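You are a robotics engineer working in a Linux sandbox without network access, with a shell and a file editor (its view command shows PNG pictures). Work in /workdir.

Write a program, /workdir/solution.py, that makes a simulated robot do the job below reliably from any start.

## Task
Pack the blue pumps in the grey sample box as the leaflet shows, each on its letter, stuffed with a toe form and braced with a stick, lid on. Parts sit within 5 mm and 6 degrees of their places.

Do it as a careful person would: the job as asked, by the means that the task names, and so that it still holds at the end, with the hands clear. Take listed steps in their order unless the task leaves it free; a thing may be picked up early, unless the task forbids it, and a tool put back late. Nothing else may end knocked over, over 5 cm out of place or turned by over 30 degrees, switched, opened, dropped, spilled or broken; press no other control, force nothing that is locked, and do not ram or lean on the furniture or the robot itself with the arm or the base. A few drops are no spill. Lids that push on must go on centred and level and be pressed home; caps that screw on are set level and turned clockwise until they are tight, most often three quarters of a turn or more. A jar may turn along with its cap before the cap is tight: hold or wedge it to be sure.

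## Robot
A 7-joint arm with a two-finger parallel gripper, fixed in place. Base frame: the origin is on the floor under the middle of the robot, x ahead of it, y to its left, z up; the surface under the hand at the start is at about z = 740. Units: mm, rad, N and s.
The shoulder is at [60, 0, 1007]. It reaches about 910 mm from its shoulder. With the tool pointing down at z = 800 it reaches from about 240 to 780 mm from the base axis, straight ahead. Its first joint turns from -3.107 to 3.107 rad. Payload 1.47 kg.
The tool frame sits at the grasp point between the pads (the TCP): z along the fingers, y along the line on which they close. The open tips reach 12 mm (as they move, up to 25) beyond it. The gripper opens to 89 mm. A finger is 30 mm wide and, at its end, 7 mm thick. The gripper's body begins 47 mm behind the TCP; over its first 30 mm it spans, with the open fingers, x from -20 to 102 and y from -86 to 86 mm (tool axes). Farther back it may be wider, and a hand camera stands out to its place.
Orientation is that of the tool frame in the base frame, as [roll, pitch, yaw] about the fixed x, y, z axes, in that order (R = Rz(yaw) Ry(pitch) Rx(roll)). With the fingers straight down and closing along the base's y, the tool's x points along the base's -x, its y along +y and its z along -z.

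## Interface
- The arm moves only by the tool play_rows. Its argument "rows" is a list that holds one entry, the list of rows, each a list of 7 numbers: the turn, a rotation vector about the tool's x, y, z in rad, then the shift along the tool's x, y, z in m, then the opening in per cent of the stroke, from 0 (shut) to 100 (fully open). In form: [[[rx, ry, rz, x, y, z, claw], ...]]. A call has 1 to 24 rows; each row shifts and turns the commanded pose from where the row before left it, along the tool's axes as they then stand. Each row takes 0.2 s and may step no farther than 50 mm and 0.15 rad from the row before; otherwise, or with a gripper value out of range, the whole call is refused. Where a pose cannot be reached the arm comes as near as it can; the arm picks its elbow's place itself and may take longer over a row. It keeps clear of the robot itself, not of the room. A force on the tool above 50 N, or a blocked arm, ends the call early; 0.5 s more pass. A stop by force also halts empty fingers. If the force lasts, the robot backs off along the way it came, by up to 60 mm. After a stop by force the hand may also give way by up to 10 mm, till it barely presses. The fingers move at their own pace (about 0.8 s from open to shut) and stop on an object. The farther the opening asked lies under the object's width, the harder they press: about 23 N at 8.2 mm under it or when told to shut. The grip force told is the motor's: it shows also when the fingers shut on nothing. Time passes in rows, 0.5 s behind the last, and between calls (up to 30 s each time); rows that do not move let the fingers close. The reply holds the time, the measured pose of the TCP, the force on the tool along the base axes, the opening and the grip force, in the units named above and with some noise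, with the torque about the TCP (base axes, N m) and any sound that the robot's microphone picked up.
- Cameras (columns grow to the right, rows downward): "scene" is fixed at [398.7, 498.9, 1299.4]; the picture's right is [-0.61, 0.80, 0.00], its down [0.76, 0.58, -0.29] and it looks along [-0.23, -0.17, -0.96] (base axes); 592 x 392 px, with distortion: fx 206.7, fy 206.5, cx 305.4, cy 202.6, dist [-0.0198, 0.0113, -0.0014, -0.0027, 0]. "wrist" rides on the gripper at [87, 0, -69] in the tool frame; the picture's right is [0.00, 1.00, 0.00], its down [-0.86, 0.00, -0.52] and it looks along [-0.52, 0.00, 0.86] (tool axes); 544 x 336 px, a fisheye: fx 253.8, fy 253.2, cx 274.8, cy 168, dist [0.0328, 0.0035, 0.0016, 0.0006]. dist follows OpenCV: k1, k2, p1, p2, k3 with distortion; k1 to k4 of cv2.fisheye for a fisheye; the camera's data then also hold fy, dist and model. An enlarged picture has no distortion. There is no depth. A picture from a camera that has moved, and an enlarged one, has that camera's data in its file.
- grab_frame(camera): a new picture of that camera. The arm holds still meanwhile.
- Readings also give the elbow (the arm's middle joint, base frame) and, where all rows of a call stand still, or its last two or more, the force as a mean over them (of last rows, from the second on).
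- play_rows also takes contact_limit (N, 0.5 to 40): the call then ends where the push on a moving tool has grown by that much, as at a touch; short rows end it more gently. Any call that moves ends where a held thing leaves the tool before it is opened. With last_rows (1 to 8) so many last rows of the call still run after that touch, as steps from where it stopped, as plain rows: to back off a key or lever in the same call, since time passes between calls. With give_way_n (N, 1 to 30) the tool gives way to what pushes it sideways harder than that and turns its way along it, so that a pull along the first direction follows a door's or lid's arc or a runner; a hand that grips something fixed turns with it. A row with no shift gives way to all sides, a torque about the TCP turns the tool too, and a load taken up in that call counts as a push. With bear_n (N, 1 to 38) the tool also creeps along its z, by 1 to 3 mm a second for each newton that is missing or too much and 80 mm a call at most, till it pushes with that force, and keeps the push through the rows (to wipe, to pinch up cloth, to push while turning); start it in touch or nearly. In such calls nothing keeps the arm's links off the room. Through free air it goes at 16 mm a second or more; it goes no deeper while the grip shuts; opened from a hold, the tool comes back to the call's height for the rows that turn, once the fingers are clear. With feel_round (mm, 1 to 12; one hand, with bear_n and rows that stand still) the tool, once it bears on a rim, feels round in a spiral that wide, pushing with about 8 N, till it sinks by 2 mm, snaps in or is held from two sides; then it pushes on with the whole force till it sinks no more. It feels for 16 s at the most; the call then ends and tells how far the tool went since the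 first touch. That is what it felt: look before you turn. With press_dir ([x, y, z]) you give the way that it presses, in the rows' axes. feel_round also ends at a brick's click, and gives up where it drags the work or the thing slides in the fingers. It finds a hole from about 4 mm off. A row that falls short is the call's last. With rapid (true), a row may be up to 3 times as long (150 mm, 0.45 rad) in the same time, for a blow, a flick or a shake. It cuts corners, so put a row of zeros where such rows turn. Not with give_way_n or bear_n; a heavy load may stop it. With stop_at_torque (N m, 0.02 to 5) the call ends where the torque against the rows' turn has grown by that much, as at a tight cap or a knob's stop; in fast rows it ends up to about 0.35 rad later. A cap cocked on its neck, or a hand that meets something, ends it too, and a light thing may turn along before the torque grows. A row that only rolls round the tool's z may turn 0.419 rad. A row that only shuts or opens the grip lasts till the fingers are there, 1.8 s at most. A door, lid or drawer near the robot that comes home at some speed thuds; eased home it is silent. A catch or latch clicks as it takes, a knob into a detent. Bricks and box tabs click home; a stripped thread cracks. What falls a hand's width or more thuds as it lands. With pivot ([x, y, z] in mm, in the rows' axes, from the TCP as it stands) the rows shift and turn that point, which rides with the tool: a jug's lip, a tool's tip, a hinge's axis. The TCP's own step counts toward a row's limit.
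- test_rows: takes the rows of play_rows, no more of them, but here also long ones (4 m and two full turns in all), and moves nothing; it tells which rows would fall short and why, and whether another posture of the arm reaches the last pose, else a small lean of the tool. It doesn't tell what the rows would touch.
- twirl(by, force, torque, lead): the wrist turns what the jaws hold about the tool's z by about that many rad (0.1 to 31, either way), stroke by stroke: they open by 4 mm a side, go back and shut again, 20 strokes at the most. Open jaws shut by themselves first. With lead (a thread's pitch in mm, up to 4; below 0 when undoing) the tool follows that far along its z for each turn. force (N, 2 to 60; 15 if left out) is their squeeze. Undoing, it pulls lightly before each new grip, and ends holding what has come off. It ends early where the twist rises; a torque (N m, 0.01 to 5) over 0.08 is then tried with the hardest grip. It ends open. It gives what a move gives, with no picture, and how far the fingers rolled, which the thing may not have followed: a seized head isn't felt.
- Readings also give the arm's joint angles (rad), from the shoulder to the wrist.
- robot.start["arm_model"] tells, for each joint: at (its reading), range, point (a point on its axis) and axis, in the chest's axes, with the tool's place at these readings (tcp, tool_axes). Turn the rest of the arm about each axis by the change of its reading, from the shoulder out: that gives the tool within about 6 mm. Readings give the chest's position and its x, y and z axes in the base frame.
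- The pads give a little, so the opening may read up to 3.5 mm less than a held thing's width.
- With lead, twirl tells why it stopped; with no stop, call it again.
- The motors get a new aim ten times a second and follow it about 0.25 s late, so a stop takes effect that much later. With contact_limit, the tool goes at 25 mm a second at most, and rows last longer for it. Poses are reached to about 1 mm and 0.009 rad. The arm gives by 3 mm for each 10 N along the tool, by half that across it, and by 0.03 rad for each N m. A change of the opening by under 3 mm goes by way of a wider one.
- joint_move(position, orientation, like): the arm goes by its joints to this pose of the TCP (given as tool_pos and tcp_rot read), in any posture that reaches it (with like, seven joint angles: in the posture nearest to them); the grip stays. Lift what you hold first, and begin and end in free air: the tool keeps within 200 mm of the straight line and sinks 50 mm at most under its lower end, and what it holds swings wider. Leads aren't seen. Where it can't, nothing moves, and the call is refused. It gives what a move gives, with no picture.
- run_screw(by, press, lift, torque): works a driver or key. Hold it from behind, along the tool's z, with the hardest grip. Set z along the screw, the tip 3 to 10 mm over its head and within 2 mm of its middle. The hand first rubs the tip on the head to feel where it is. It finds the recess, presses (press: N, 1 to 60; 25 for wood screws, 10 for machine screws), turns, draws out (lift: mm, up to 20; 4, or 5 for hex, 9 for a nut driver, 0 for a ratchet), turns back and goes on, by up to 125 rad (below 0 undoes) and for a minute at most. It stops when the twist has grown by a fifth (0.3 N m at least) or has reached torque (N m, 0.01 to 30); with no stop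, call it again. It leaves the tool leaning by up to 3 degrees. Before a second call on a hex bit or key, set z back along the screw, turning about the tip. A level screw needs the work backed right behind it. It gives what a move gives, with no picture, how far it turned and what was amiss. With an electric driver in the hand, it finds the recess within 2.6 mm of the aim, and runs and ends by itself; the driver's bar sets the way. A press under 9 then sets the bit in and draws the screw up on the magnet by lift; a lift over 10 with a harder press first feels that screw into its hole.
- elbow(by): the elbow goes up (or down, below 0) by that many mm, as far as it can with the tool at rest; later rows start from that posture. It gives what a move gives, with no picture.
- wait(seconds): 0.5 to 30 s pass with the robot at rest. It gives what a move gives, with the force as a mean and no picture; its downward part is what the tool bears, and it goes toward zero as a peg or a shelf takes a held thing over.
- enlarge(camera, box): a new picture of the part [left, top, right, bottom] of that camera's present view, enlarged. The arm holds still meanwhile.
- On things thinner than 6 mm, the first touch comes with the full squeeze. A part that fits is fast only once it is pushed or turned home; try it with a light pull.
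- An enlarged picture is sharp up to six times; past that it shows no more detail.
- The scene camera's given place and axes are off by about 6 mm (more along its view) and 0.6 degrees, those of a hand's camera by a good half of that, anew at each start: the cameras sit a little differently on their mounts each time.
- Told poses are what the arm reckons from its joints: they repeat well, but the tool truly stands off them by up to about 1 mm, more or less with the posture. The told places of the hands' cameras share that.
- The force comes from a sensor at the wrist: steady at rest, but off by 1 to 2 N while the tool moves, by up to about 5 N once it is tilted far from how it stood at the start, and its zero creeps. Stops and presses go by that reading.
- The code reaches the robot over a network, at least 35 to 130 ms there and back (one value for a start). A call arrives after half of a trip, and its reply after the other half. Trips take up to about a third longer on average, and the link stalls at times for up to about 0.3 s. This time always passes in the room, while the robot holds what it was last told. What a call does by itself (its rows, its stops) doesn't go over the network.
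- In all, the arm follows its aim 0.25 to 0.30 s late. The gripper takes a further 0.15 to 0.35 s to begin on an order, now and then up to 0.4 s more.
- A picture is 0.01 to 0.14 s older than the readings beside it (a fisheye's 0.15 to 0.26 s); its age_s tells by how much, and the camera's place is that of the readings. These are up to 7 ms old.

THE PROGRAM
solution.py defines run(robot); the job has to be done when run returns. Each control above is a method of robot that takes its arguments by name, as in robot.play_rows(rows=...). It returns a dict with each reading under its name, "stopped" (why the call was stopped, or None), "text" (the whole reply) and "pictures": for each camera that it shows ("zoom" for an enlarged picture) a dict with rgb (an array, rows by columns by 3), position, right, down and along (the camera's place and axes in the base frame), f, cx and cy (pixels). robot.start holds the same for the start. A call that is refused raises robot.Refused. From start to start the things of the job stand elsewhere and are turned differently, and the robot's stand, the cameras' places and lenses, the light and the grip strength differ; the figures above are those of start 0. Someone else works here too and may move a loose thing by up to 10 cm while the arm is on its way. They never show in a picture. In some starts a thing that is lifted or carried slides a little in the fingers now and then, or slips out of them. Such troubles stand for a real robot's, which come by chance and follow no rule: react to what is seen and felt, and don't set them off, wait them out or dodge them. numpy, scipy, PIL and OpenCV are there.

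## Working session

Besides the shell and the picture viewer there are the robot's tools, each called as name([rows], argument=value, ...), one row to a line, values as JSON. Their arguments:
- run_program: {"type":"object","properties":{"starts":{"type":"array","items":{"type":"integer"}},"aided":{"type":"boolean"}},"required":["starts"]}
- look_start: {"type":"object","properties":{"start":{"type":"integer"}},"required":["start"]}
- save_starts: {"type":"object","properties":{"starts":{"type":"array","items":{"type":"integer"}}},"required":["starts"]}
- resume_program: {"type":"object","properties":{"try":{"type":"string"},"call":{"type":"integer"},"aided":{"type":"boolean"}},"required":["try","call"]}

Start 0 reads:
time: 0.0
tool_pos: [56.9, 354.7, 1047.0]
tcp_rot: [-3.141, 0.0, 3.142]
ft_force: [0.0, 0.0, 0.0]
torque: [0.0, 0.0, 0.0]
gripper_width: 88.8
grip_force: 0.0
joint angles: [1.576, -0.422, 0.002, 2.222, 0.0, 1.342, -1.564]
elbow: [60.1, -71.9, 1296.2]
chest position: [0.1, 0.1, 1007.0]
chest axes: [[1.0, 0.0, 0.0], [0.0, 1.0, 0.0], [0.0, 0.0, 1.0]]
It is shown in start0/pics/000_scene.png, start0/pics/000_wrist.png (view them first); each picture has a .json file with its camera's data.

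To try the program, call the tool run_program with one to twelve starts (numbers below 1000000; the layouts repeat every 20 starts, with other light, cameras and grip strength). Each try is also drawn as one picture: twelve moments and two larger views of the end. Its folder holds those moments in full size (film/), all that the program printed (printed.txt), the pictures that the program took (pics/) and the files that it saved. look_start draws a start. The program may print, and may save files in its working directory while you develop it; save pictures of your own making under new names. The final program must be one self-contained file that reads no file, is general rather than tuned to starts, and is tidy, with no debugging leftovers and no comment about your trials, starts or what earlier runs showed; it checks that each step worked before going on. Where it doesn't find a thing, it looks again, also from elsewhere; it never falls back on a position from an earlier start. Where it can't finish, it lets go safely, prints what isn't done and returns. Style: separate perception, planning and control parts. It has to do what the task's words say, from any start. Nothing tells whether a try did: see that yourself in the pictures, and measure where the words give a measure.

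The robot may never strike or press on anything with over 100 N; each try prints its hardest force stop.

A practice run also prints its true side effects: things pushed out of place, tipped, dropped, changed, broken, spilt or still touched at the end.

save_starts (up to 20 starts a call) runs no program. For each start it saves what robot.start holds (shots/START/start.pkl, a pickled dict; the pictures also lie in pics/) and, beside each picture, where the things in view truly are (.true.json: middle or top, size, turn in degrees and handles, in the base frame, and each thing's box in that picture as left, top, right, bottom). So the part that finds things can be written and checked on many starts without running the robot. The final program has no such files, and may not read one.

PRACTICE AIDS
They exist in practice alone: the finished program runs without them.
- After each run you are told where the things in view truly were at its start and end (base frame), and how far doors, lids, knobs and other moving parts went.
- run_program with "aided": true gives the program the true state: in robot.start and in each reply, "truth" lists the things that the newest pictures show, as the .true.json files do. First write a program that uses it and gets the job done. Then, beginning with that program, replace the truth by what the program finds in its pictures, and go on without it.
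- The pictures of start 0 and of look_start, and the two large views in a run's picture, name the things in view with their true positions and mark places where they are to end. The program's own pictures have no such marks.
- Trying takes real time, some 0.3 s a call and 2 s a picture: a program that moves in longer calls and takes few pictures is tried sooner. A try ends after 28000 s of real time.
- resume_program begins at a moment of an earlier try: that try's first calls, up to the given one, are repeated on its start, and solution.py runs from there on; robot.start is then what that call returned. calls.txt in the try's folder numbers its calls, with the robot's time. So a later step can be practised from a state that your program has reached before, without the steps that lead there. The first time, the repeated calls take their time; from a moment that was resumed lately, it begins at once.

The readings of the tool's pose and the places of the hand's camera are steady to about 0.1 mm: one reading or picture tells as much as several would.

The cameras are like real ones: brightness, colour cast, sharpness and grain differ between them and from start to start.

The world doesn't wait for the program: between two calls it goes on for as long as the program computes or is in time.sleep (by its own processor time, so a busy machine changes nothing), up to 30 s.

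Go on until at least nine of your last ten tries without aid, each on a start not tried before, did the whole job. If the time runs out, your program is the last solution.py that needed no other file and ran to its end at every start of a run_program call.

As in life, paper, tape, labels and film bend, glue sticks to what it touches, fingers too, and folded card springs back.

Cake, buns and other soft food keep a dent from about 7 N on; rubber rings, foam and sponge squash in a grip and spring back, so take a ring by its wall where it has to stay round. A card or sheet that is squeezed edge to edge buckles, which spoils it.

```bash
cd /workdir; ls -laR . | head -50; cat start0/pics/*.json; nproc; free -g; python3 -c "import cv2, scipy, numpy; print(cv2.__version__, scipy.__version__, numpy.__version__)"; pip list 2>/dev/null
```

```text
.:
total 16
drwxr-xr-x  4 agent agent 4096 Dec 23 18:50 .
drwxr-xr-x 22 root  root  4096 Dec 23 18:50 ..
drwxr-xr-x  2 agent agent 4096 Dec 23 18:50 pics
drwxr-xr-x  3 agent agent 4096 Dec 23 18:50 start0

./pics:
total 8
drwxr-xr-x 2 agent agent 4096 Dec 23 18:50 .
drwxr-xr-x 4 agent agent 4096 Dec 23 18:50 ..

./start0:
total 12
drwxr-xr-x 3 agent agent 4096 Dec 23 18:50 .
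drwxr-xr-x 4 agent agent 4096 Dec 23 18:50 ..
drwxr-xr-x 2 agent agent 4096 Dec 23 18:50 pics

./start0/pics:
total 636
drwxr-xr-x 2 agent agent   4096 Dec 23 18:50 .
drwxr-xr-x 3 agent agent   4096 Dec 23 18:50 ..
-rw-r--r-- 1 agent agent    274 Jan  1  1970 000_scene.json
-rw-r--r-- 1 agent agent 384090 Jan  1  1970 000_scene.png
-rw-r--r-- 1 agent agent    269 Jan  1  1970 000_wrist.json
-rw-r--r-- 1 agent agent 246559 Jan  1  1970 000_wrist.png
{"position": [398.7, 498.9, 1299.4], "right": [-0.6056, 0.7958, 0.0], "down": [0.7622, 0.58, -0.2875], "along": [-0.2288, -0.1741, -0.9578], "f": 206.7, "cx": 305.4, "cy": 202.6, "fy": 206.5, "dist": [-0.0198, 0.0113, -0.0014, -0.0027, 0], "model": "radial", "age_s": 0.108}{"position": [-29.6, 355.1, 1116.4], "right": [-0.0005, 1.0, -0.0007], "down": [0.8557, 0.0007, 0.5174], "along": [0.5174, -0.0003, -0.8557], "f": 253.8, "cx": 274.8, "cy": 168.0, "fy": 253.2, "dist": [0.0328, 0.0035, 0.0016, 0.0006], "model": "fisheye", "age_s": 0.24}2
               total        used        free      shared  buff/cache   available
Mem:               3           0           3           0           0           3
Swap:              0           0           0
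4.12.0 1.16.1 2.3.5
```

View /workdir/start0/pics/000_scene.png

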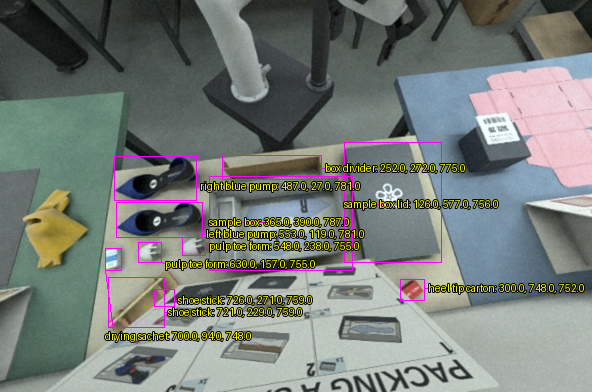

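View /workdir/start0/pics/000_wrist.png

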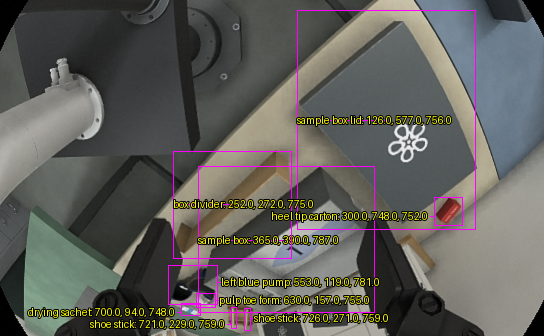

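save_starts(starts=[0,1,2,3,4,5,6,7,8,9,10,11,12,13,14,15,16,17,18,19])

```text
shots/0: start.pkl, pics/000_scene.true.json, pics/000_wrist.true.json
shots/1: start.pkl, pics/000_scene.true.json, pics/000_wrist.true.json
shots/2: start.pkl, pics/000_scene.true.json, pics/000_wrist.true.json
shots/3: start.pkl, pics/000_scene.true.json, pics/000_wrist.true.json
shots/4: start.pkl, pics/000_scene.true.json, pics/000_wrist.true.json
shots/5: start.pkl, pics/000_scene.true.json, pics/000_wrist.true.json
shots/6: start.pkl, pics/000_scene.true.json, pics/000_wrist.true.json
shots/7: start.pkl, pics/000_scene.true.json, pics/000_wrist.true.json
shots/8: start.pkl, pics/000_scene.true.json, pics/000_wrist.true.json
shots/9: start.pkl, pics/000_scene.true.json, pics/000_wrist.true.json
shots/10: start.pkl, pics/000_scene.true.json, pics/000_wrist.true.json
shots/11: start.pkl, pics/000_scene.true.json, pics/000_wrist.true.json
shots/12: start.pkl, pics/000_scene.true.json, pics/000_wrist.true.json
shots/13: start.pkl, pics/000_scene.true.json, pics/000_wrist.true.json
shots/14: start.pkl, pics/000_scene.true.json, pics/000_wrist.true.json
shots/15: start.pkl, pics/000_scene.true.json, pics/000_wrist.true.json
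shots/16: start.pkl, pics/000_scene.true.json, pics/000_wrist.true.json
shots/17: start.pkl, pics/000_scene.true.json, pics/000_wrist.true.json
shots/18: start.pkl, pics/000_scene.true.json, pics/000_wrist.true.json
shots/19: start.pkl, pics/000_scene.true.json, pics/000_wrist.true.json
```

look_start(start=1)

```text
time: 0.0
tool_pos: [366.1, -284.0, 1094.6]
tcp_rot: [-3.141, 0.0, -3.14]
ft_force: [0.0, 0.0, 0.0]
torque: [0.0, 0.0, 0.0]
gripper_width: 88.7
grip_force: 0.0
joint angles: [-0.585, -0.206, -0.145, 1.892, -0.03, 1.454, 2.419]
elbow: [48.3, -1.0, 1304.0]
chest position: [0.1, 0.2, 1007.0]
chest axes: [[1.0, 0.0004, 0.0], [-0.0004, 1.0, 0.0], [0.0, 0.0, 1.0]]
pictures: runs/002_start1/pics/000_scene.png, runs/002_start1/pics/000_wrist.png
```

```bash
cd /workdir; ls -R shots/0 runs; python3 -c "
import json,pickle
print(json.dumps(json.load(open('shots/0/pics/000_scene.true.json')),indent=0).replace('\n',' '))
s=pickle.load(open('shots/0/start.pkl','rb'))
for k,v in s.items():
    if k!='pictures': print(k,':',v)
for k,v in s['pictures'].items():
    print(k,{a:(b if a!='rgb' else b.shape) for a,b in v.items()})
"
```

```text
runs:
002_start1

runs/002_start1:
pics

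runs/002_start1/pics:
000_scene.json
000_scene.png
000_wrist.json
000_wrist.png

shots/0:
pics
start.pkl

shots/0/pics:
000_scene.json
000_scene.png
000_scene.true.json
000_wrist.json
000_wrist.png
000_wrist.true.json
{ "time_s": 0.0, "things": [ { "name": "sample box", "centre": [ 365.0, 390.0, 787.0 ], "size": [ 316.0, 184.0, 94.0 ], "yaw": -45.0, "tilt": 0, "foot_top_z": [ 740.0, 834.0 ], "box": [ 209, 176, 352, 270 ] }, { "name": "sample box lid", "centre": [ 126.0, 577.0, 756.0 ], "size": [ 325.0, 193.0, 32.0 ], "yaw": 44.0, "tilt": 0, "foot_top_z": [ 740.0, 772.0 ], "box": [ 344, 142, 441, 262 ] }, { "name": "box divider", "centre": [ 252.0, 272.0, 775.0 ], "size": [ 259.0, 56.0, 70.0 ], "yaw": -44.0, "tilt": 0, "foot_top_z": [ 740.0, 810.0 ], "box": [ 222, 155, 321, 179 ] }, { "name": "left blue pump", "centre": [ 553.0, 119.0, 781.0 ], "size": [ 72.0, 244.0, 81.0 ], "yaw": -136.0, "tilt": 0, "foot_top_z": [ 740.0, 821.0 ], "box": [ 116, 202, 202, 237 ] }, { "name": "pulp toe form", "centre": [ 548.0, 238.0, 755.0 ], "size": [ 49.0, 62.0, 31.0 ], "yaw": -130.0, "tilt": 0, "foot_top_z": [ 740.0, 771.0 ], "box": [ 182, 237, 205, 255 ] }, { "name": "shoe stick", "centre": [ 721.0, 229.0, 759.0 ], "size": [ 7.0, 150.0, 7.0 ], "yaw": -96.0, "tilt": 9, "foot_top_z": [ 755.0, 763.0 ], "box": [ 108, 277, 164, 327 ] }, { "name": "right blue pump", "centre": [ 487.0, 27.0, 781.0 ], "size": [ 72.0, 244.0, 81.0 ], "yaw": -131.0, "tilt": 0, "foot_top_z": [ 740.0, 821.0 ], "box": [ 114, 156, 196, 200 ] }, { "name": "pulp toe form", "centre": [ 630.0, 157.0, 755.0 ], "size": [ 49.0, 62.0, 31.0 ], "yaw": -135.0, "tilt": 0, "foot_top_z": [ 740.0, 771.0 ], "box": [ 138, 242, 161, 262 ] }, { "name": "shoe stick", "centre": [ 726.0, 271.0, 759.0 ], "size": [ 7.0, 150.0, 7.0 ], "yaw":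 -96.0, "tilt": 9, "foot_top_z": [ 755.0, 763.0 ], "box": [ 154, 289, 174, 306 ] }, { "name": "drying sachet", "centre": [ 700.0, 94.0, 748.0 ], "size": [ 30.0, 50.0, 16.0 ], "yaw": -37.0, "tilt": 0, "foot_top_z": [ 740.0, 756.0 ], "box": [ 105, 248, 121, 270 ] }, { "name": "heel tip carton", "centre": [ 300.0, 748.0, 752.0 ], "size": [ 30.0, 52.0, 24.0 ], "yaw": -111.0, "tilt": 0, "foot_top_z": [ 740.0, 764.0 ], "box": [ 400, 279, 424, 300 ] } ] }
stopped : None
text : time: 0.0
tool_pos: [56.9, 354.7, 1047.0]
tcp_rot: [-3.141, 0.0, 3.142]
ft_force: [0.0, 0.0, 0.0]
torque: [0.0, 0.0, 0.0]
gripper_width: 88.8
grip_force: 0.0
joint angles: [1.576, -0.422, 0.002, 2.222, 0.0, 1.342, -1.564]
elbow: [60.1, -71.9, 1296.2]
chest position: [0.1, 0.1, 1007.0]
chest axes: [[1.0, 0.0, 0.0], [0.0, 1.0, 0.0], [0.0, 0.0, 1.0]]
time : 0.0
tool_pos : [56.9, 354.7, 1047.0]
tcp_rot : [-3.141, 0.0, 3.142]
ft_force : [0.0, 0.0, 0.0]
torque : [0.0, 0.0, 0.0]
gripper_width : 88.8
grip_force : 0.0
joint angles : [1.576, -0.422, 0.002, 2.222, 0.0, 1.342, -1.564]
elbow : [60.1, -71.9, 1296.2]
chest position : [0.1, 0.1, 1007.0]
chest axes : [[1.0, 0.0, 0.0], [0.0, 1.0, 0.0], [0.0, 0.0, 1.0]]
arm_model : {'at': [1.57673, -0.42324, 0.00192, 2.2218, 0.00052, 1.34268, -1.56399], 'range': [[-3.05433, 3.05433], [-2.02458, 2.05949], [-3.05433, 3.05433], [-0.05236, 3.15905], [-3.05433, 3.05433], [-1.65806, 3.10669], [-3.05433, 3.05433]], 'point': [[60.0, 0.0, 0.0], [60.0, 0.0, 0.0], [60.7, -120.3, 267.1], [60.3, -72.5, 288.7], [57.6, 278.7, 286.9], [57.6, 278.7, 286.9], [57.1, 354.7, 189.9]], 'axis': [[0.0, 0.0, 1.0], [-1.0, -0.0059, 0.0], [0.0024, -0.4107, 0.9118], [-1.0, -0.0077, -0.0008], [-0.0073, 0.9741, -0.2258], [-1.0, -0.0076, -0.0004], [0.0004, 0.0002, -1.0]], 'slides': [False, False, False, False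, False, False, False], 'tcp': [57.1, 354.7, 40.1], 'tool_axes': [[-1.0, -0.0008, -0.0004], [-0.0008, 1.0, 0.0002], [0.0004, 0.0002, -1.0]]}
scene {'position': array([ 398.7,  498.9, 1299.4]), 'right': array([-0.6056,  0.7958,  0.    ]), 'down': array([ 0.7622,  0.58  , -0.2875]), 'along': array([-0.2288, -0.1741, -0.9578]), 'f': 206.7, 'cx': 305.4, 'cy': 202.6, 'fy': 206.5, 'dist': array([-0.0198,  0.0113, -0.0014, -0.0027,  0.    ]), 'model': 'radial', 'age_s': 0.108, 'rgb': (392, 592, 3)}
wrist {'position': array([ -29.6,  355.1, 1116.4]), 'right': array([-5.e-04,  1.e+00, -7.e-04]), 'down': array([8.557e-01, 7.000e-04, 5.174e-01]), 'along': array([ 5.174e-01, -3.000e-04, -8.557e-01]), 'f': 253.8, 'cx': 274.8, 'cy': 168.0, 'fy': 253.2, 'dist': array([0.0328, 0.0035, 0.0016, 0.0006]), 'model': 'fisheye', 'age_s': 0.24, 'rgb': (336, 544, 3)}
```

View /workdir/runs/002_start1/pics/000_scene.png

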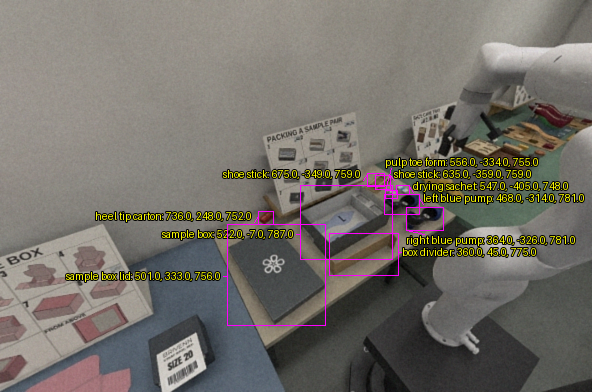

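```bash
cd /workdir; mkdir -p dev/v; cat > dev/mont.py <<'E'
import pickle,cv2,numpy as np,json
for cam in ['scene','wrist']:
  for h in range(2):
    ims=[]
    for i in range(h*10,h*10+10):
        s=pickle.load(open(f'shots/{i}/start.pkl','rb'))
        im=s['pictures'][cam]['rgb'][:,:,::-1].copy()
        print(i,cam,im.shape,s['pictures'][cam]['position'],s['pictures'][cam]['f'],s['pictures'][cam]['model'],s['tool_pos'],s['tcp_rot'])
        im=cv2.resize(im,(592,392))
        cv2.putText(im,str(i),(5,25),0,1,(0,255,255),2)
        ims.append(im)
    ims+= [np.zeros_like(ims[0])]*2
    cv2.imwrite(f'dev/v/m_{cam}{h}.png',np.vstack([np.hstack(ims[r*3:r*3+3]) for r in range(4)]))
E
python3 dev/mont.py; python3 -c "
import json
for i in range(20):
    t=json.load(open(f'shots/{i}/pics/000_scene.true.json'))['things']
    print(i)
    for x in t: print('   ',x['name'],x['centre'],x['size'],x['yaw'],x['tilt'])
" > dev/truth.txt; head -60 dev/truth.txt
```

```text
0 scene (392, 592, 3) [ 398.7  498.9 1299.4] 206.7 radial [56.9, 354.7, 1047.0] [-3.141, 0.0, 3.142]
1 scene (392, 592, 3) [  53.7  497.6 1461.2] 232.8 radial [366.1, -284.0, 1094.6] [-3.141, 0.0, -3.14]
2 scene (392, 592, 3) [ 220.8 -646.5 1460.4] 268.9 radial [458.5, 62.5, 1045.8] [3.141, 0.0, 3.141]
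3 scene (392, 592, 3) [ 222.9  497.6 1460.5] 313.9 radial [403.5, -227.3, 1062.3] [-3.141, 0.0, -3.14]
4 scene (392, 592, 3) [ 220.7 -495.2 1461.8] 295.2 radial [329.4, 309.7, 1026.5] [3.141, 0.0, 3.142]
5 scene (392, 592, 3) [ 400.3 -494.8 1462.3] 231.2 radial [294.5, 370.0, 1053.0] [3.14, 0.0, -3.141]
6 scene (392, 592, 3) [  51.8  495.8 1301.4] 231.9 radial [437.7, 83.1, 1012.3] [3.14, 0.002, 3.142]
7 scene (392, 592, 3) [ 398.5 -495.7 1461.2] 315.4 radial [208.6, 452.5, 1105.5] [-3.14, 0.0, 3.14]
8 scene (392, 592, 3) [ 221.5  498.7 1459.5] 212.6 radial [519.5, -50.0, 1009.1] [-3.14, -0.001, -3.141]
9 scene (392, 592, 3) [ 220.9 -495.8 1301.1] 289.5 radial [471.6, -176.0, 1081.3] [-3.141, 0.0, 3.141]
10 scene (392, 592, 3) [  53.1  500.1 1300. ] 206.7 radial [429.8, 129.8, 1046.5] [-3.14, 0.0, -3.142]
11 scene (392, 592, 3) [ 222.7 -497.3 1300.7] 301.3 radial [372.7, -275.5, 1070.4] [-3.14, 0.001, -3.14]
12 scene (392, 592, 3) [ 219.3  647.4 1459.9] 245.5 radial [239.4, 269.7, 1043.1] [-3.14, 0.0, -3.141]
13 scene (392, 592, 3) [ 401.2 -494.8 1302.6] 294.0 radial [179.3, 492.9, 1043.1] [-3.142, 0.0, -3.141]
14 scene (392, 592, 3) [ 221.3 -496.2 1460.7] 262.9 radial [316.1, 351.5, 1009.1] [-3.141, 0.0, -3.142]
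15 scene (392, 592, 3) [  52.7  649.9 1459.9] 259.6 radial [122.4, 384.6, 1028.9] [3.141, -0.002, 3.14]
16 scene (392, 592, 3) [ 399.7 -496.7 1300.2] 251.7 radial [425.9, -135.1, 1050.9] [3.141, 0.0, -3.14]
17 scene (392, 592, 3) [ 401.2 -495.2 1461.9] 267.0 radial [383.5, 80.2, 1100.7] [-3.142, 0.0, -3.142]
18 scene (392, 592, 3) [  52.4  500.8 1299.7] 206.7 radial [387.6, 253.0, 1086.0] [3.141, 0.0, 3.14]
19 scene (392, 592, 3) [ 223.4 -497.8 1300.8] 294.5 radial [390.8, -74.3, 1068.8] [3.142, 0.0, -3.14]
0 wrist (336, 544, 3) [ -29.6  355.1 1116.4] 253.8 fisheye [56.9, 354.7, 1047.0] [-3.141, 0.0, 3.142]
1 wrist (336, 544, 3) [ 279.5 -284.4 1163.7] 253.8 fisheye [366.1, -284.0, 1094.6] [-3.141, 0.0, -3.14]
2 wrist (336, 544, 3) [ 372.1   62.2 1115.3] 253.8 fisheye [458.5, 62.5, 1045.8] [3.141, 0.0, 3.141]
3 wrist (336, 544, 3) [ 317.  -227.1 1131.5] 253.8 fisheye [403.5, -227.3, 1062.3] [-3.141, 0.0, -3.14]
4 wrist (336, 544, 3) [ 242.4  309.9 1095.8] 253.8 fisheye [329.4, 309.7, 1026.5] [3.141, 0.0, 3.142]
5 wrist (336, 544, 3) [ 208.2  369.8 1122.4] 253.8 fisheye [294.5, 370.0, 1053.0] [3.14, 0.0, -3.141]
6 wrist (336, 544, 3) [ 351.2   83.3 1081.5] 253.8 fisheye [437.7, 83.1, 1012.3] [3.14, 0.002, 3.142]
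7 wrist (336, 544, 3) [ 122.3  452.5 1174.9] 253.8 fisheye [208.6, 452.5, 1105.5] [-3.14, 0.0, 3.14]
8 wrist (336, 544, 3) [ 432.3  -50.3 1078.4] 253.8 fisheye [519.5, -50.0, 1009.1] [-3.14, -0.001, -3.141]
9 wrist (336, 544, 3) [ 384.7 -175.9 1150.5] 253.8 fisheye [471.6, -176.0, 1081.3] [-3.141, 0.0, 3.141]
10 wrist (336, 544, 3) [ 342.7  129.9 1115.6] 253.8 fisheye [429.8, 129.8, 1046.5] [-3.14, 0.0, -3.142]
11 wrist (336, 544, 3) [ 285.9 -275.3 1139.4] 253.8 fisheye [372.7, -275.5, 1070.4] [-3.14, 0.001, -3.14]
12 wrist (336, 544, 3) [ 152.5  269.6 1112.3] 253.8 fisheye [239.4, 269.7, 1043.1] [-3.14, 0.0, -3.141]
13 wrist (336, 544, 3) [  92.8  492.8 1112.2] 253.8 fisheye [179.3, 492.9, 1043.1] [-3.142, 0.0, -3.141]
14 wrist (336, 544, 3) [ 228.8  351.6 1078.6] 253.8 fisheye [316.1, 351.5, 1009.1] [-3.141, 0.0, -3.142]
15 wrist (336, 544, 3) [  35.9  384.4 1098.1] 253.8 fisheye [122.4, 384.6, 1028.9] [3.141, -0.002, 3.14]
16 wrist (336, 544, 3) [ 338.3 -135.3 1118.1] 253.8 fisheye [425.9, -135.1, 1050.9] [3.141, 0.0, -3.14]
17 wrist (336, 544, 3) [ 294.1   79.9 1168.5] 253.8 fisheye [383.5, 80.2, 1100.7] [-3.142, 0.0, -3.142]
18 wrist (336, 544, 3) [ 300.9  252.9 1155.3] 253.8 fisheye [387.6, 253.0, 1086.0] [3.141, 0.0, 3.14]
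19 wrist (336, 544, 3) [ 304.1  -74.  1138.2] 253.8 fisheye [390.8, -74.3, 1068.8] [3.142, 0.0, -3.14]
0
    sample box [365.0, 390.0, 787.0] [316.0, 184.0, 94.0] -45.0 0
    sample box lid [126.0, 577.0, 756.0] [325.0, 193.0, 32.0] 44.0 0
    box divider [252.0, 272.0, 775.0] [259.0, 56.0, 70.0] -44.0 0
    left blue pump [553.0, 119.0, 781.0] [72.0, 244.0, 81.0] -136.0 0
    pulp toe form [548.0, 238.0, 755.0] [49.0, 62.0, 31.0] -130.0 0
    shoe stick [721.0, 229.0, 759.0] [7.0, 150.0, 7.0] -96.0 9
    right blue pump [487.0, 27.0, 781.0] [72.0, 244.0, 81.0] -131.0 0
    pulp toe form [630.0, 157.0, 755.0] [49.0, 62.0, 31.0] -135.0 0
    shoe stick [726.0, 271.0, 759.0] [7.0, 150.0, 7.0] -96.0 9
    drying sachet [700.0, 94.0, 748.0] [30.0, 50.0, 16.0] -37.0 0
    heel tip carton [300.0, 748.0, 752.0] [30.0, 52.0, 24.0] -111.0 0
1
    sample box [522.0, -7.0, 787.0] [316.0, 184.0, 94.0] -90.0 0
    sample box lid [501.0, 333.0, 756.0] [325.0, 193.0, 32.0] 3.0 0
    box divider [360.0, 45.0, 775.0] [259.0, 56.0, 70.0] -93.0 0
    left blue pump [468.0, -314.0, 781.0] [72.0, 244.0, 81.0] -180.0 0
    pulp toe form [559.0, -215.0, 755.0] [49.0, 62.0, 31.0] -179.0 0
    shoe stick [635.0, -359.0, 759.0] [7.0, 150.0, 7.0] -166.0 9
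    right blue pump [364.0, -326.0, 781.0] [72.0, 244.0, 81.0] 177.0 0
    pulp toe form [556.0, -334.0, 755.0] [49.0, 62.0, 31.0] -180.0 0
    shoe stick [675.0, -349.0, 759.0] [7.0, 150.0, 7.0] -166.0 9
    drying sachet [547.0, -405.0, 748.0] [30.0, 50.0, 16.0] -89.0 0
    heel tip carton [736.0, 248.0, 752.0] [30.0, 52.0, 24.0] -162.0 0
2
    sample box [520.0, 17.0, 787.0] [316.0, 184.0, 94.0] -84.0 0
    sample box lid [496.0, 322.0, 756.0] [325.0, 193.0, 32.0] -7.0 0
    box divider [355.0, 35.0, 775.0] [259.0, 56.0, 70.0] -93.0 0
    left blue pump [470.0, -320.0, 781.0] [72.0, 244.0, 81.0] 178.0 0
    pulp toe form [584.0, -228.0, 755.0] [49.0, 62.0, 31.0] 168.0 0
    shoe stick [674.0, -299.0, 759.0] [7.0, 150.0, 7.0] 165.0 9
    right blue pump [362.0, -311.0, 781.0] [72.0, 244.0, 81.0] 179.0 0
    pulp toe form [577.0, -315.0, 755.0] [49.0, 62.0, 31.0] 167.0 0
    shoe stick [714.0, -310.0, 759.0] [7.0, 150.0, 7.0] 165.0 9
    drying sachet [564.0, -408.0, 748.0] [30.0, 50.0, 16.0] -76.0 0
    leaflet [722.0, 0.0, 963.0] [420.0, 145.0, 287.0] -90.0 0
3
    sample box [524.0, 9.0, 787.0] [316.0, 184.0, 94.0] -86.0 0
    sample box lid [510.0, 289.0, 756.0] [325.0, 193.0, 32.0] 1.0 0
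    box divider [355.0, 30.0, 775.0] [259.0, 56.0, 70.0] -88.0 0
    left blue pump [470.0, -307.0, 781.0] [72.0, 244.0, 81.0] 179.0 0
    pulp toe form [571.0, -218.0, 755.0] [49.0, 62.0, 31.0] 167.0 0
    shoe stick [662.0, -293.0, 759.0] [7.0, 150.0, 7.0] 169.0 9
    right blue pump [368.0, -325.0, 781.0] [72.0, 244.0, 81.0] -179.0 0
    pulp toe form [558.0, -347.0, 755.0] [49.0, 62.0, 31.0] 169.0 0
    shoe stick [703.0, -300.0, 759.0] [7.0, 150.0, 7.0] 169.0 9
    drying sachet [557.0, -421.0, 748.0] [30.0, 50.0, 16.0] -83.0 0
    heel tip carton [741.0, 251.0, 752.0] [30.0, 52.0, 24.0] -163.0 0
    leaflet [722.0, 0.0, 963.0] [420.0, 145.0, 287.0] -90.0 0
    stick rest [682.0, -296.0, 750.0] [170.0, 76.0, 20.0] -101.0 0
4
    sample box [336.0, 393.0, 787.0] [316.0, 184.0, 94.0] -52.0 0
    sample box lid [112.0, 579.0, 756.0] [325.0, 193.0, 32.0] 45.0 0
    box divider [239.0, 251.0, 775.0] [259.0, 56.0, 70.0] -45.0 0
    left blue pump [558.0, 108.0, 781.0] [72.0, 244.0, 81.0] -135.0 0
    pulp toe form [569.0, 226.0, 755.0] [49.0, 62.0, 31.0] -140.0 0
    shoe stick [661.0, 238.0, 759.0] [7.0, 150.0, 7.0] -129.0 9
    right blue pump [474.0, 46.0, 781.0] [72.0, 244.0, 81.0] -142.0 0
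    pulp toe form [655.0, 142.0, 755.0] [49.0, 62.0, 31.0] -139.0 0
    shoe stick [687.0, 271.0, 759.0] [7.0, 150.0, 7.0] -129.0 9Traceback (most recent call last):
  File "<string>", line 6, in <module>
    for x in t: print('   ',x['name'],x['centre'],x['size'],x['yaw'],x['tilt'])
                                                  ~^^^^^^^^
KeyError: 'size'
```

View /workdir/dev/v/m_scene0.png

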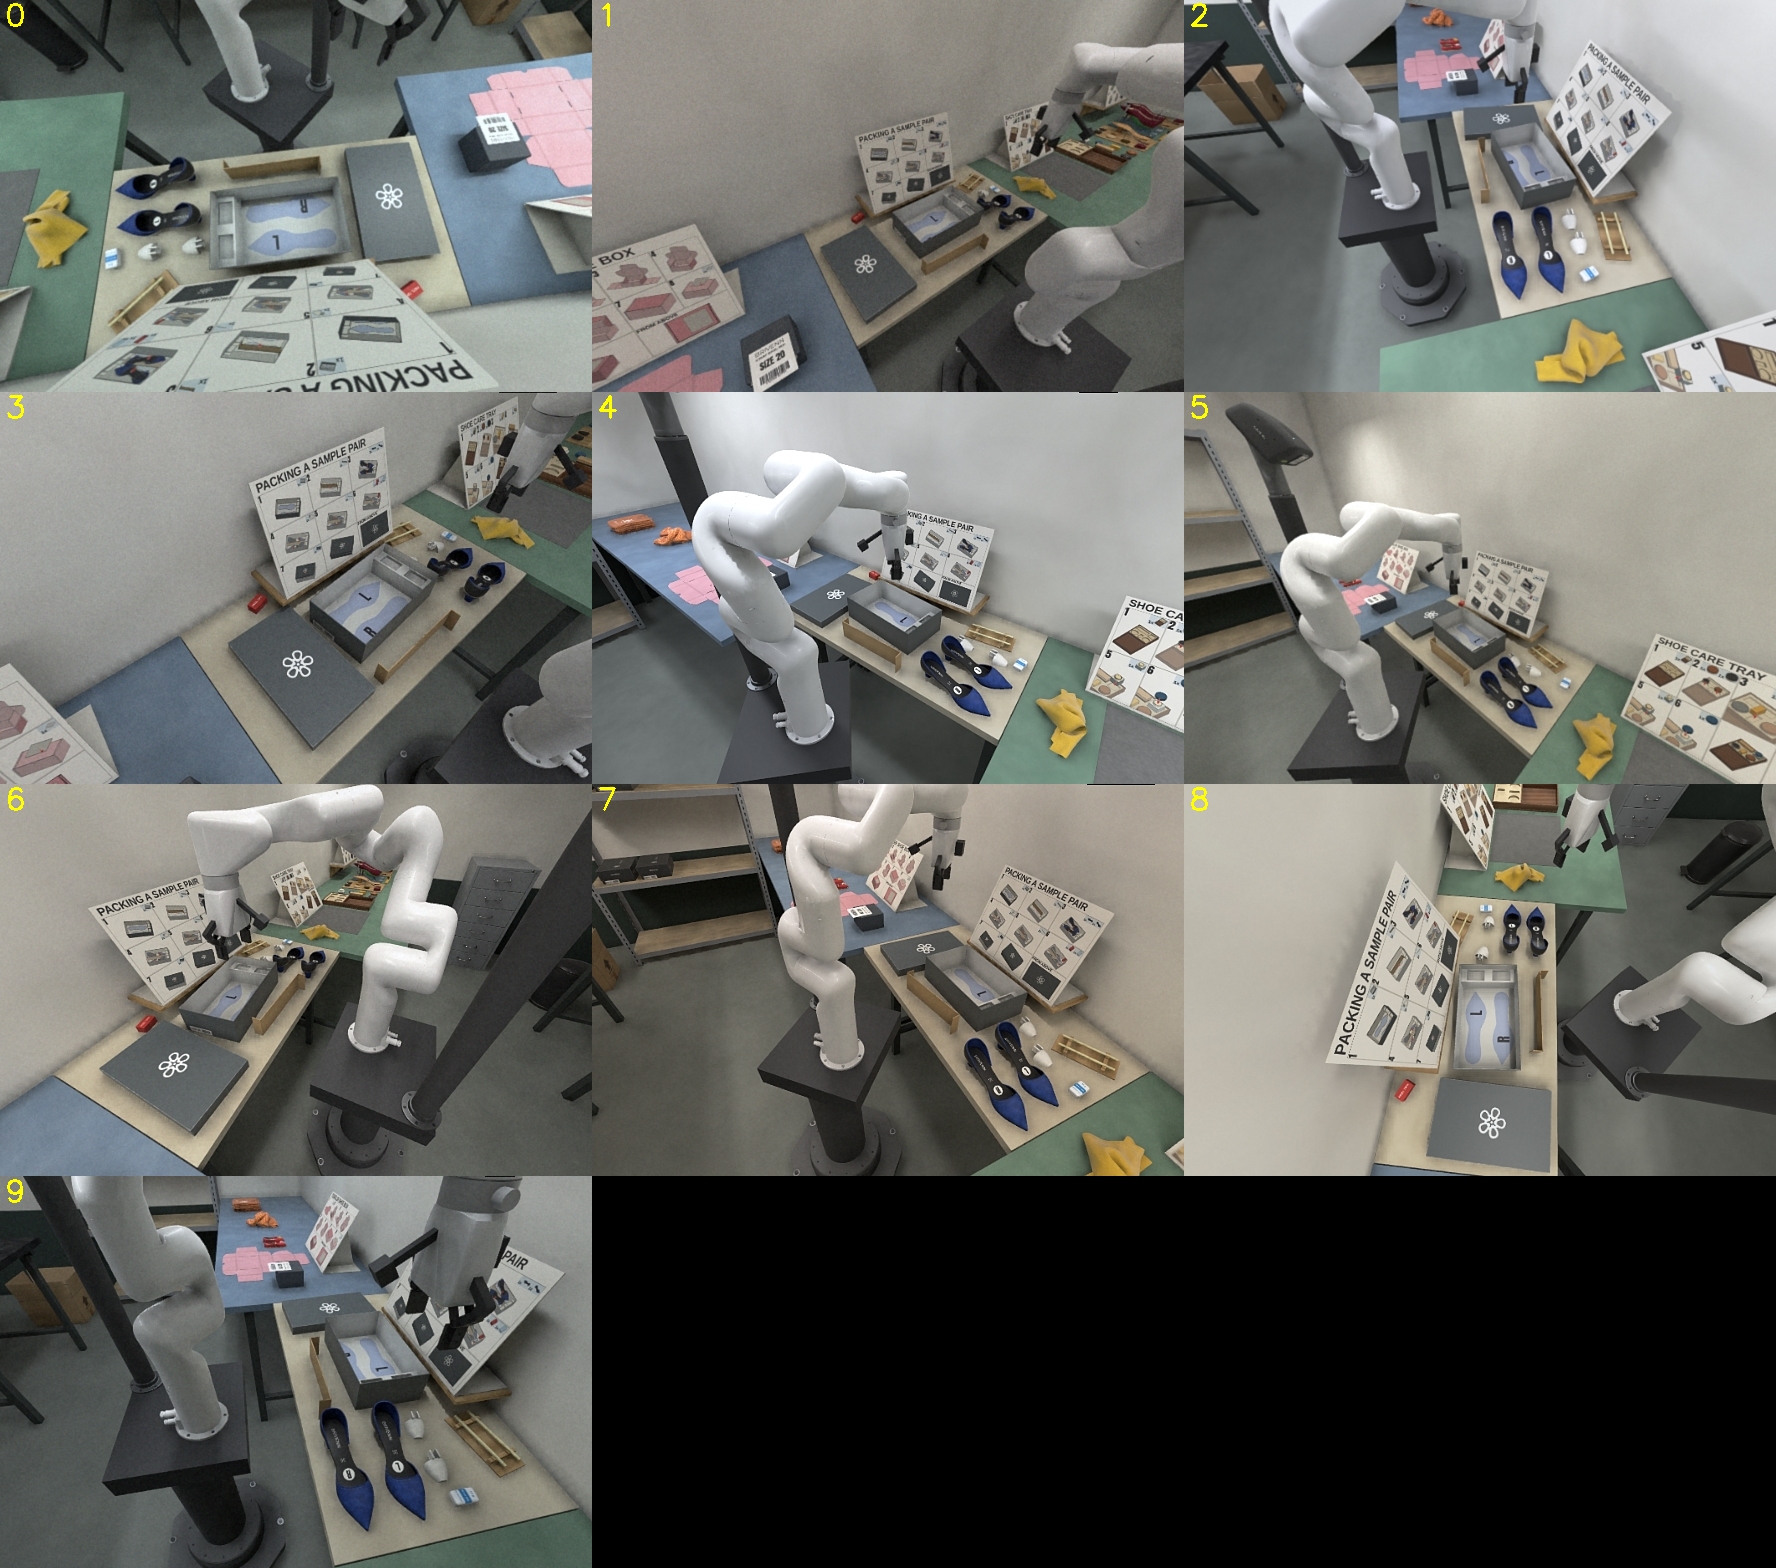

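View /workdir/dev/v/m_scene1.png

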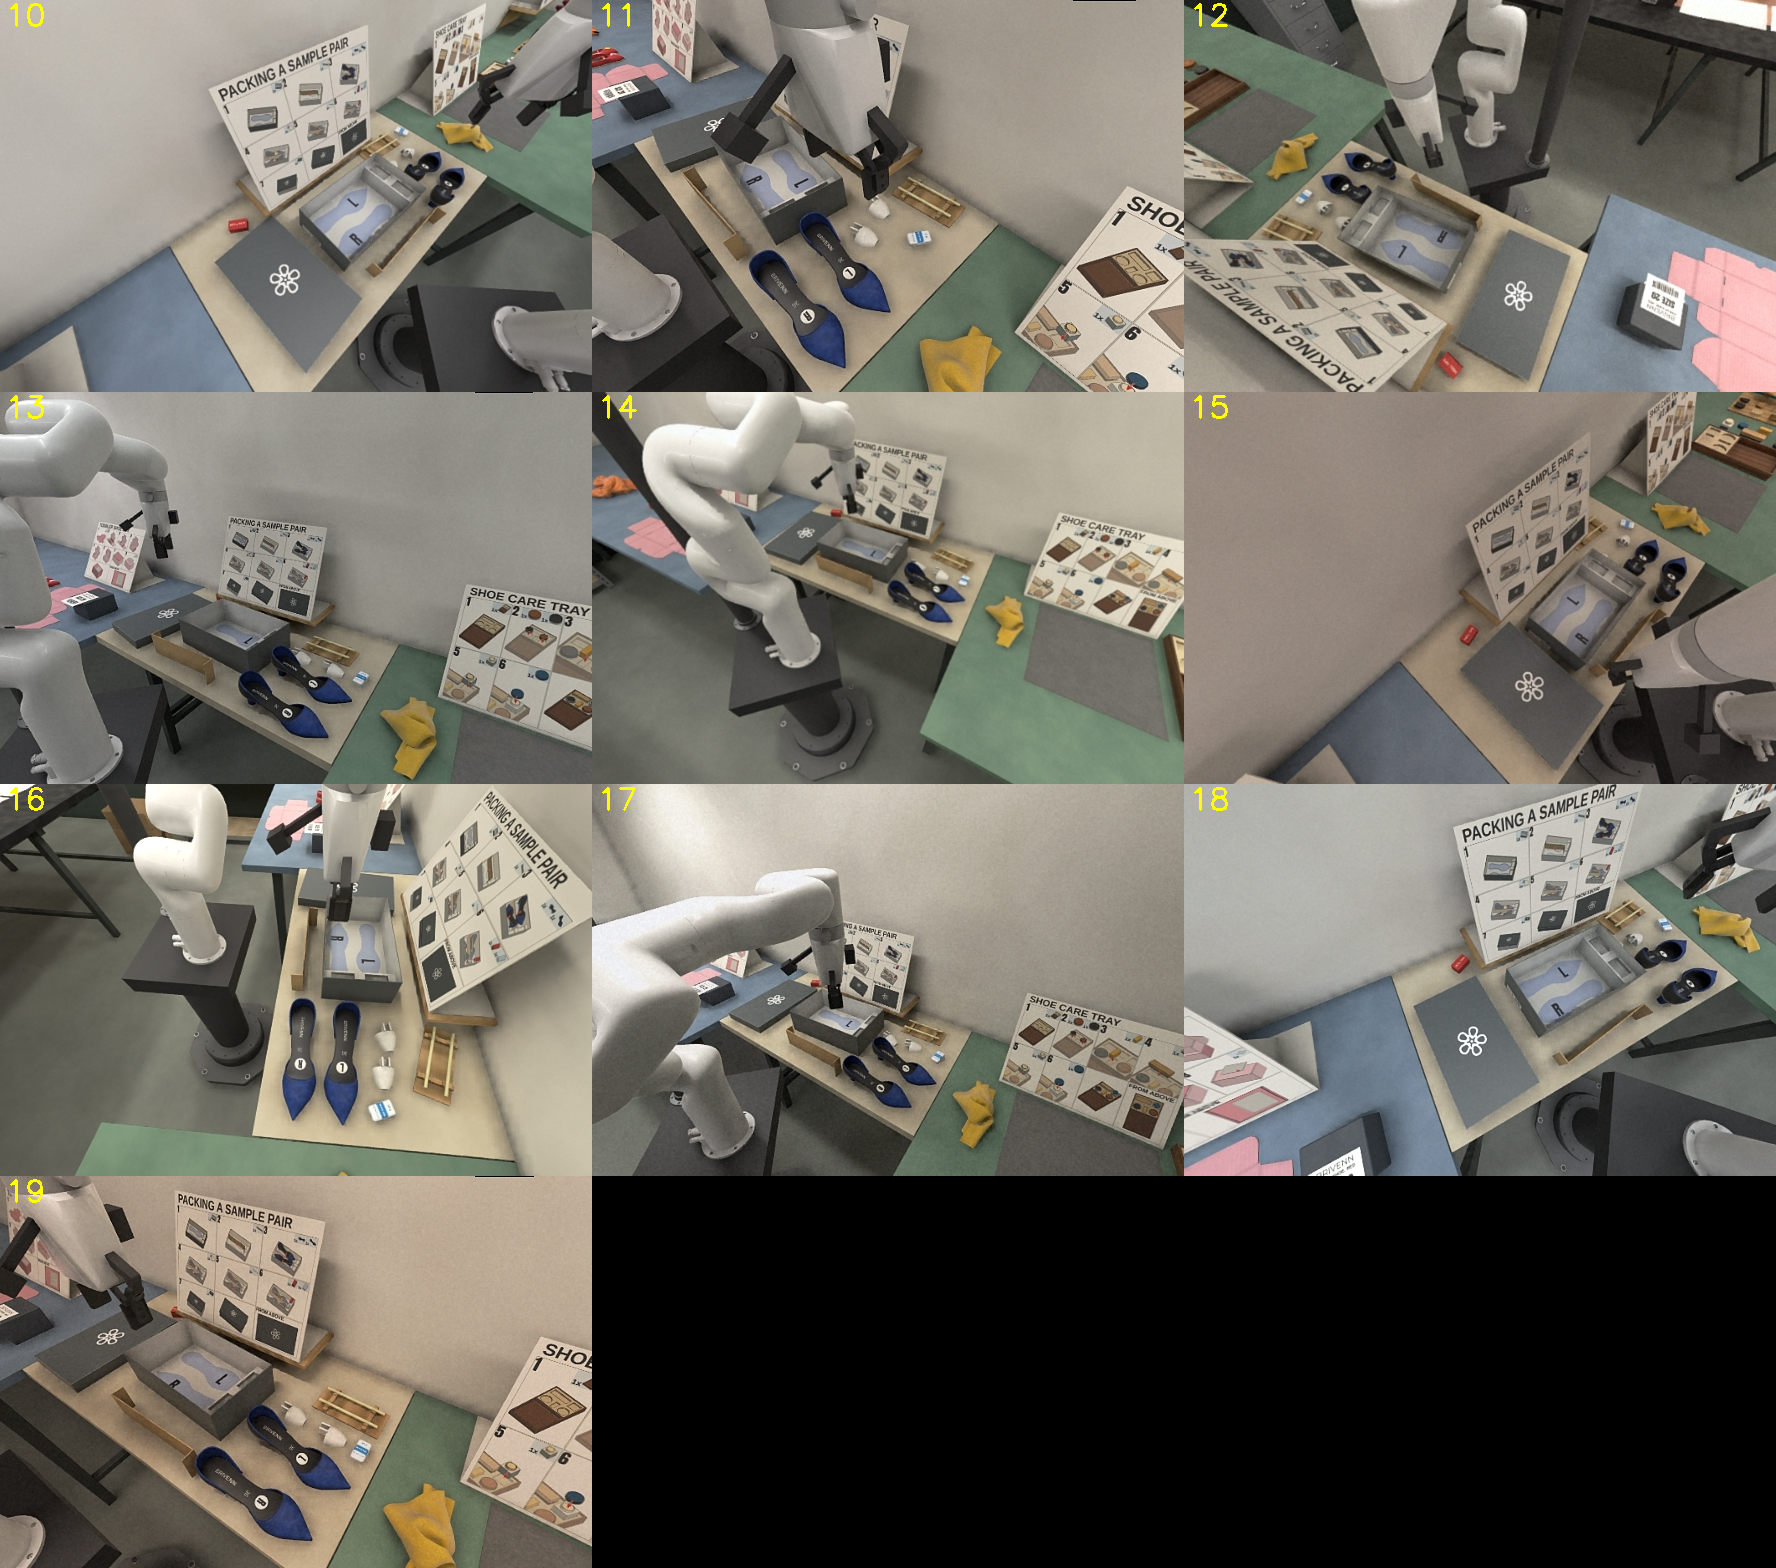

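```bash
cd /workdir; python3 -c "
import json,numpy as np
for i in range(20):
    d={}
    for c in ['scene','wrist']:
      t=json.load(open(f'shots/{i}/pics/000_{c}.true.json'))['things']
      for x in t:
        if 'size' not in x: print(i,x); continue
        d[(x['name'],tuple(x['centre']))]=x
    print(i,' | '.join(f\"{x['name'].replace('sample ','').replace('blue ','').replace('pulp toe ','').replace('shoe ','').replace('drying ','').replace('heel tip ','')} {int(x['centre'][0])},{int(x['centre'][1])},{int(x['yaw'])}\" for x in sorted(d.values(),key=lambda x:x['name'])))
"
cat > solution.py <<'E'
import numpy as np, cv2
def run(robot):
    r=robot.enlarge(camera='scene',box=[200,0,460,175])
    print(r['text'])
    print({k:v for k,v in r['pictures']['zoom'].items() if k!='rgb'}, r['pictures']['zoom']['rgb'].shape)
    for y in (25,65,105):
        for x in (265,310,355):
            r=robot.enlarge(camera='scene',box=[x,y-(x-265)//4+10,x+90,y+70-(x-265)//4])
    print(robot.start.get('truth'))
E
```

```text
0 box divider 252,272,-44 | sachet 700,94,-37 | carton 300,748,-111 | left pump 553,119,-136 | form 548,238,-130 | form 630,157,-135 | right pump 487,27,-131 | box 365,390,-45 | box lid 126,577,44 | stick 721,229,-96 | stick 726,271,-96
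1 box divider 360,45,-93 | sachet 547,-405,-89 | carton 736,248,-162 | left pump 468,-314,-180 | form 559,-215,-179 | form 556,-334,-180 | right pump 364,-326,177 | box 522,-7,-90 | box lid 501,333,3 | stick 635,-359,-166 | stick 675,-349,-166
2 box divider 355,35,-93 | sachet 564,-408,-76 | leaflet 722,0,-90 | left pump 470,-320,178 | form 584,-228,168 | form 577,-315,167 | right pump 362,-311,179 | box 520,17,-84 | box lid 496,322,-7 | stick 674,-299,165 | stick 714,-310,165
3 box divider 355,30,-88 | sachet 557,-421,-83 | carton 741,251,-163 | leaflet 722,0,-90 | left pump 470,-307,179 | form 571,-218,167 | form 558,-347,169 | right pump 368,-325,-179 | box 524,9,-86 | box lid 510,289,1 | stick 662,-293,169 | stick 703,-300,169 | stick rest 682,-296,-101
4 box divider 239,251,-45 | sachet 715,108,-54 | carton 291,752,-145 | leaflet 510,511,-45 | left pump 558,108,-135 | form 569,226,-140 | form 655,142,-139 | right pump 474,46,-142 | box 336,393,-52 | box lid 112,579,45 | stick 661,238,-129 | stick 687,271,-129 | stick rest 674,254,-39
5 box divider 262,244,-46 | sachet 720,126,-39 | carton 291,744,-118 | leaflet 510,510,-45 | left pump 553,109,-135 | form 540,254,-145 | form 611,194,-114 | right pump 490,46,-135 | box 336,394,-50 | box lid 124,598,42 | stick 669,262,-147 | stick 705,285,-147
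6 box divider 360,0,-90 | sachet 566,-434,-94 | carton 716,249,-165 | leaflet 722,0,-90 | left pump 473,-296,179 | form 576,-248,173 | form 576,-365,175 | right pump 367,-306,-176 | box 520,37,-82 | box lid 501,325,-2 | stick 676,-305,163 | stick 717,-317,163
7 box divider 247,271,-35 | sachet 694,93,-41 | carton 327,733,-112 | leaflet 510,510,-45 | left pump 553,109,-135 | form 562,276,-138 | form 603,172,-129 | right pump 488,25,-134 | box 360,387,-43 | box lid 144,576,43 | stick 716,206,-109 | stick 730,246,-109
8 {'name': 'flannel', 'centre': [742.0, -97.0, 757.0], 'corners': [[656.0, -161.0, 742.0], [680.0, -191.0, 745.0], [834.0, -45.0, 741.0], [789.0, -3.0, 748.0]], 'top_z': 798.0, 'own_corners': [[656.0, -161.0, 742.0], [757.0, -135.0, 742.0], [834.0, -45.0, 741.0], [714.0, -35.0, 741.0]], 'lies_open': 0.23, 'box': [310, 79, 360, 108]}
8 {'name': 'flannel', 'centre': [742.0, -97.0, 757.0], 'corners': [[656.0, -161.0, 742.0], [680.0, -191.0, 745.0], [834.0, -45.0, 741.0], [789.0, -3.0, 748.0]], 'top_z': 798.0, 'own_corners': [[656.0, -161.0, 742.0], [757.0, -135.0, 742.0], [834.0, -45.0, 741.0], [714.0, -35.0, 741.0]], 'lies_open': 0.23, 'box': [189, 182, 301, 255]}
8 box divider 254,263,-43 | sachet 697,124,-39 | carton 331,729,-160 | left pump 558,107,-134 | form 545,266,-146 | form 639,159,-136 | right pump 490,46,-135 | box 343,404,-40 | box lid 108,581,44 | stick 675,263,-149 | stick 711,285,-149
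9 box divider 372,77,-91 | sachet 579,-306,-91 | leaflet 722,100,-90 | left pump 475,-209,-179 | form 566,-125,169 | form 560,-234,179 | right pump 369,-205,-177 | box 531,119,-89 | box lid 496,435,3 | stick 685,-194,-169 | stick 726,-186,-169 | stick rest 705,-190,-79
10 box divider 268,236,-44 | sachet 747,150,-30 | carton 299,707,-166 | leaflet 510,510,-45 | left pump 553,109,-135 | form 561,221,-127 | form 632,145,-135 | right pump 481,52,-134 | box 361,354,-46 | box lid 152,554,49 | stick 640,240,-140 | stick 673,267,-140 | stick rest 656,253,-50
11 {'name': 'flannel', 'centre': [356.0, -493.0, 757.0], 'corners': [[250.0, -478.0, 742.0], [246.0, -516.0, 745.0], [458.0, -521.0, 741.0], [456.0, -460.0, 748.0]], 'top_z': 798.0, 'own_corners': [[250.0, -478.0, 742.0], [340.0, -531.0, 742.0], [458.0, -521.0, 741.0], [380.0, -429.0, 741.0]], 'lies_open': 0.23, 'box': [327, 325, 410, 405]}
11 {'name': 'flannel', 'centre': [356.0, -493.0, 757.0], 'corners': [[250.0, -478.0, 742.0], [246.0, -516.0, 745.0], [458.0, -521.0, 741.0], [456.0, -460.0, 748.0]], 'top_z': 798.0, 'own_corners': [[250.0, -478.0, 742.0], [340.0, -531.0, 742.0], [458.0, -521.0, 741.0], [380.0, -429.0, 741.0]], 'lies_open': 0.23, 'box': [106, 7, 200, 141]}
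11 box divider 250,100,-88 | sachet 531,-266,-125 | left pump 368,-214,-180 | form 530,-140,175 | form 452,-176,-165 | right pump 263,-227,179 | box 414,93,-97 | box lid 402,425,-8 | stick 612,-207,-174 | stick 654,-202,-174 | stick rest 632,-205,-84
12 box divider 247,264,-46 | sachet 694,99,-46 | carton 332,695,-147 | leaflet 510,510,-45 | left pump 553,109,-135 | form 572,232,-134 | form 632,156,-143 | right pump 478,37,-134 | box 370,357,-41 | box lid 126,592,48 | stick 716,201,-128 | stick 742,235,-128
13 box divider 208,290,-43 | sachet 695,94,-52 | carton 321,718,-126 | leaflet 510,510,-45 | left pump 553,109,-135 | form 559,227,-135 | form 635,147,-136 | right pump 469,29,-134 | box 364,359,-49 | box lid 120,587,37 | stick 641,233,-137 | stick 672,262,-137
14 box divider 247,273,-45 | sachet 682,114,-47 | carton 287,743,-118 | leaflet 510,510,-45 | left pump 553,109,-135 | form 542,247,-123 | form 612,173,-140 | right pump 475,43,-135 | box 348,372,-44 | box lid 129,587,47 | stick 679,234,-144 | stick 713,258,-144
15 box divider 257,251,-48 | sachet 713,116,-27 | carton 297,696,-123 | leaflet 510,510,-45 | left pump 550,111,-135 | form 638,147,-131 | right pump 473,41,-132 | box 364,357,-44 | box lid 146,537,44 | stick 665,263,-142 | stick 698,289,-142
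16 box divider 361,6,-89 | sachet 550,-403,-69 | carton 744,319,160 | leaflet 722,0,-90 | left pump 468,-314,-180 | form 575,-245,-170 | form 562,-329,-180 | right pump 379,-314,-180 | box 505,15,-90 | box lid 486,314,-6 | stick 666,-283,161 | stick 706,-297,161 | stick rest 685,-290,-109
17 box divider 275,239,-45 | sachet 703,125,-53 | carton 280,738,-107 | left pump 569,106,-135 | form 559,252,-148 | form 634,197,-118 | right pump 473,50,-134 | box 373,374,-41 | box lid 105,599,47 | stick 684,254,-133 | stick 713,284,-133
18 box divider 235,272,-39 | sachet 691,94,-61 | carton 329,699,-109 | leaflet 510,510,-45 | left pump 553,109,-135 | form 547,248,-132 | form 601,188,-134 | right pump 468,38,-137 | box 363,376,-43 | box lid 117,581,48 | stick 681,215,-127 | stick 706,249,-127
19 box divider 355,-35,-90 | sachet 556,-425,-90 | carton 710,298,-154 | leaflet 722,0,-90 | left pump 473,-320,178 | form 561,-253,178 | form 558,-356,-176 | right pump 360,-305,-179 | box 523,-2,-94 | box lid 495,344,-1 | stick 625,-357,179 | stick 667,-358,179
```

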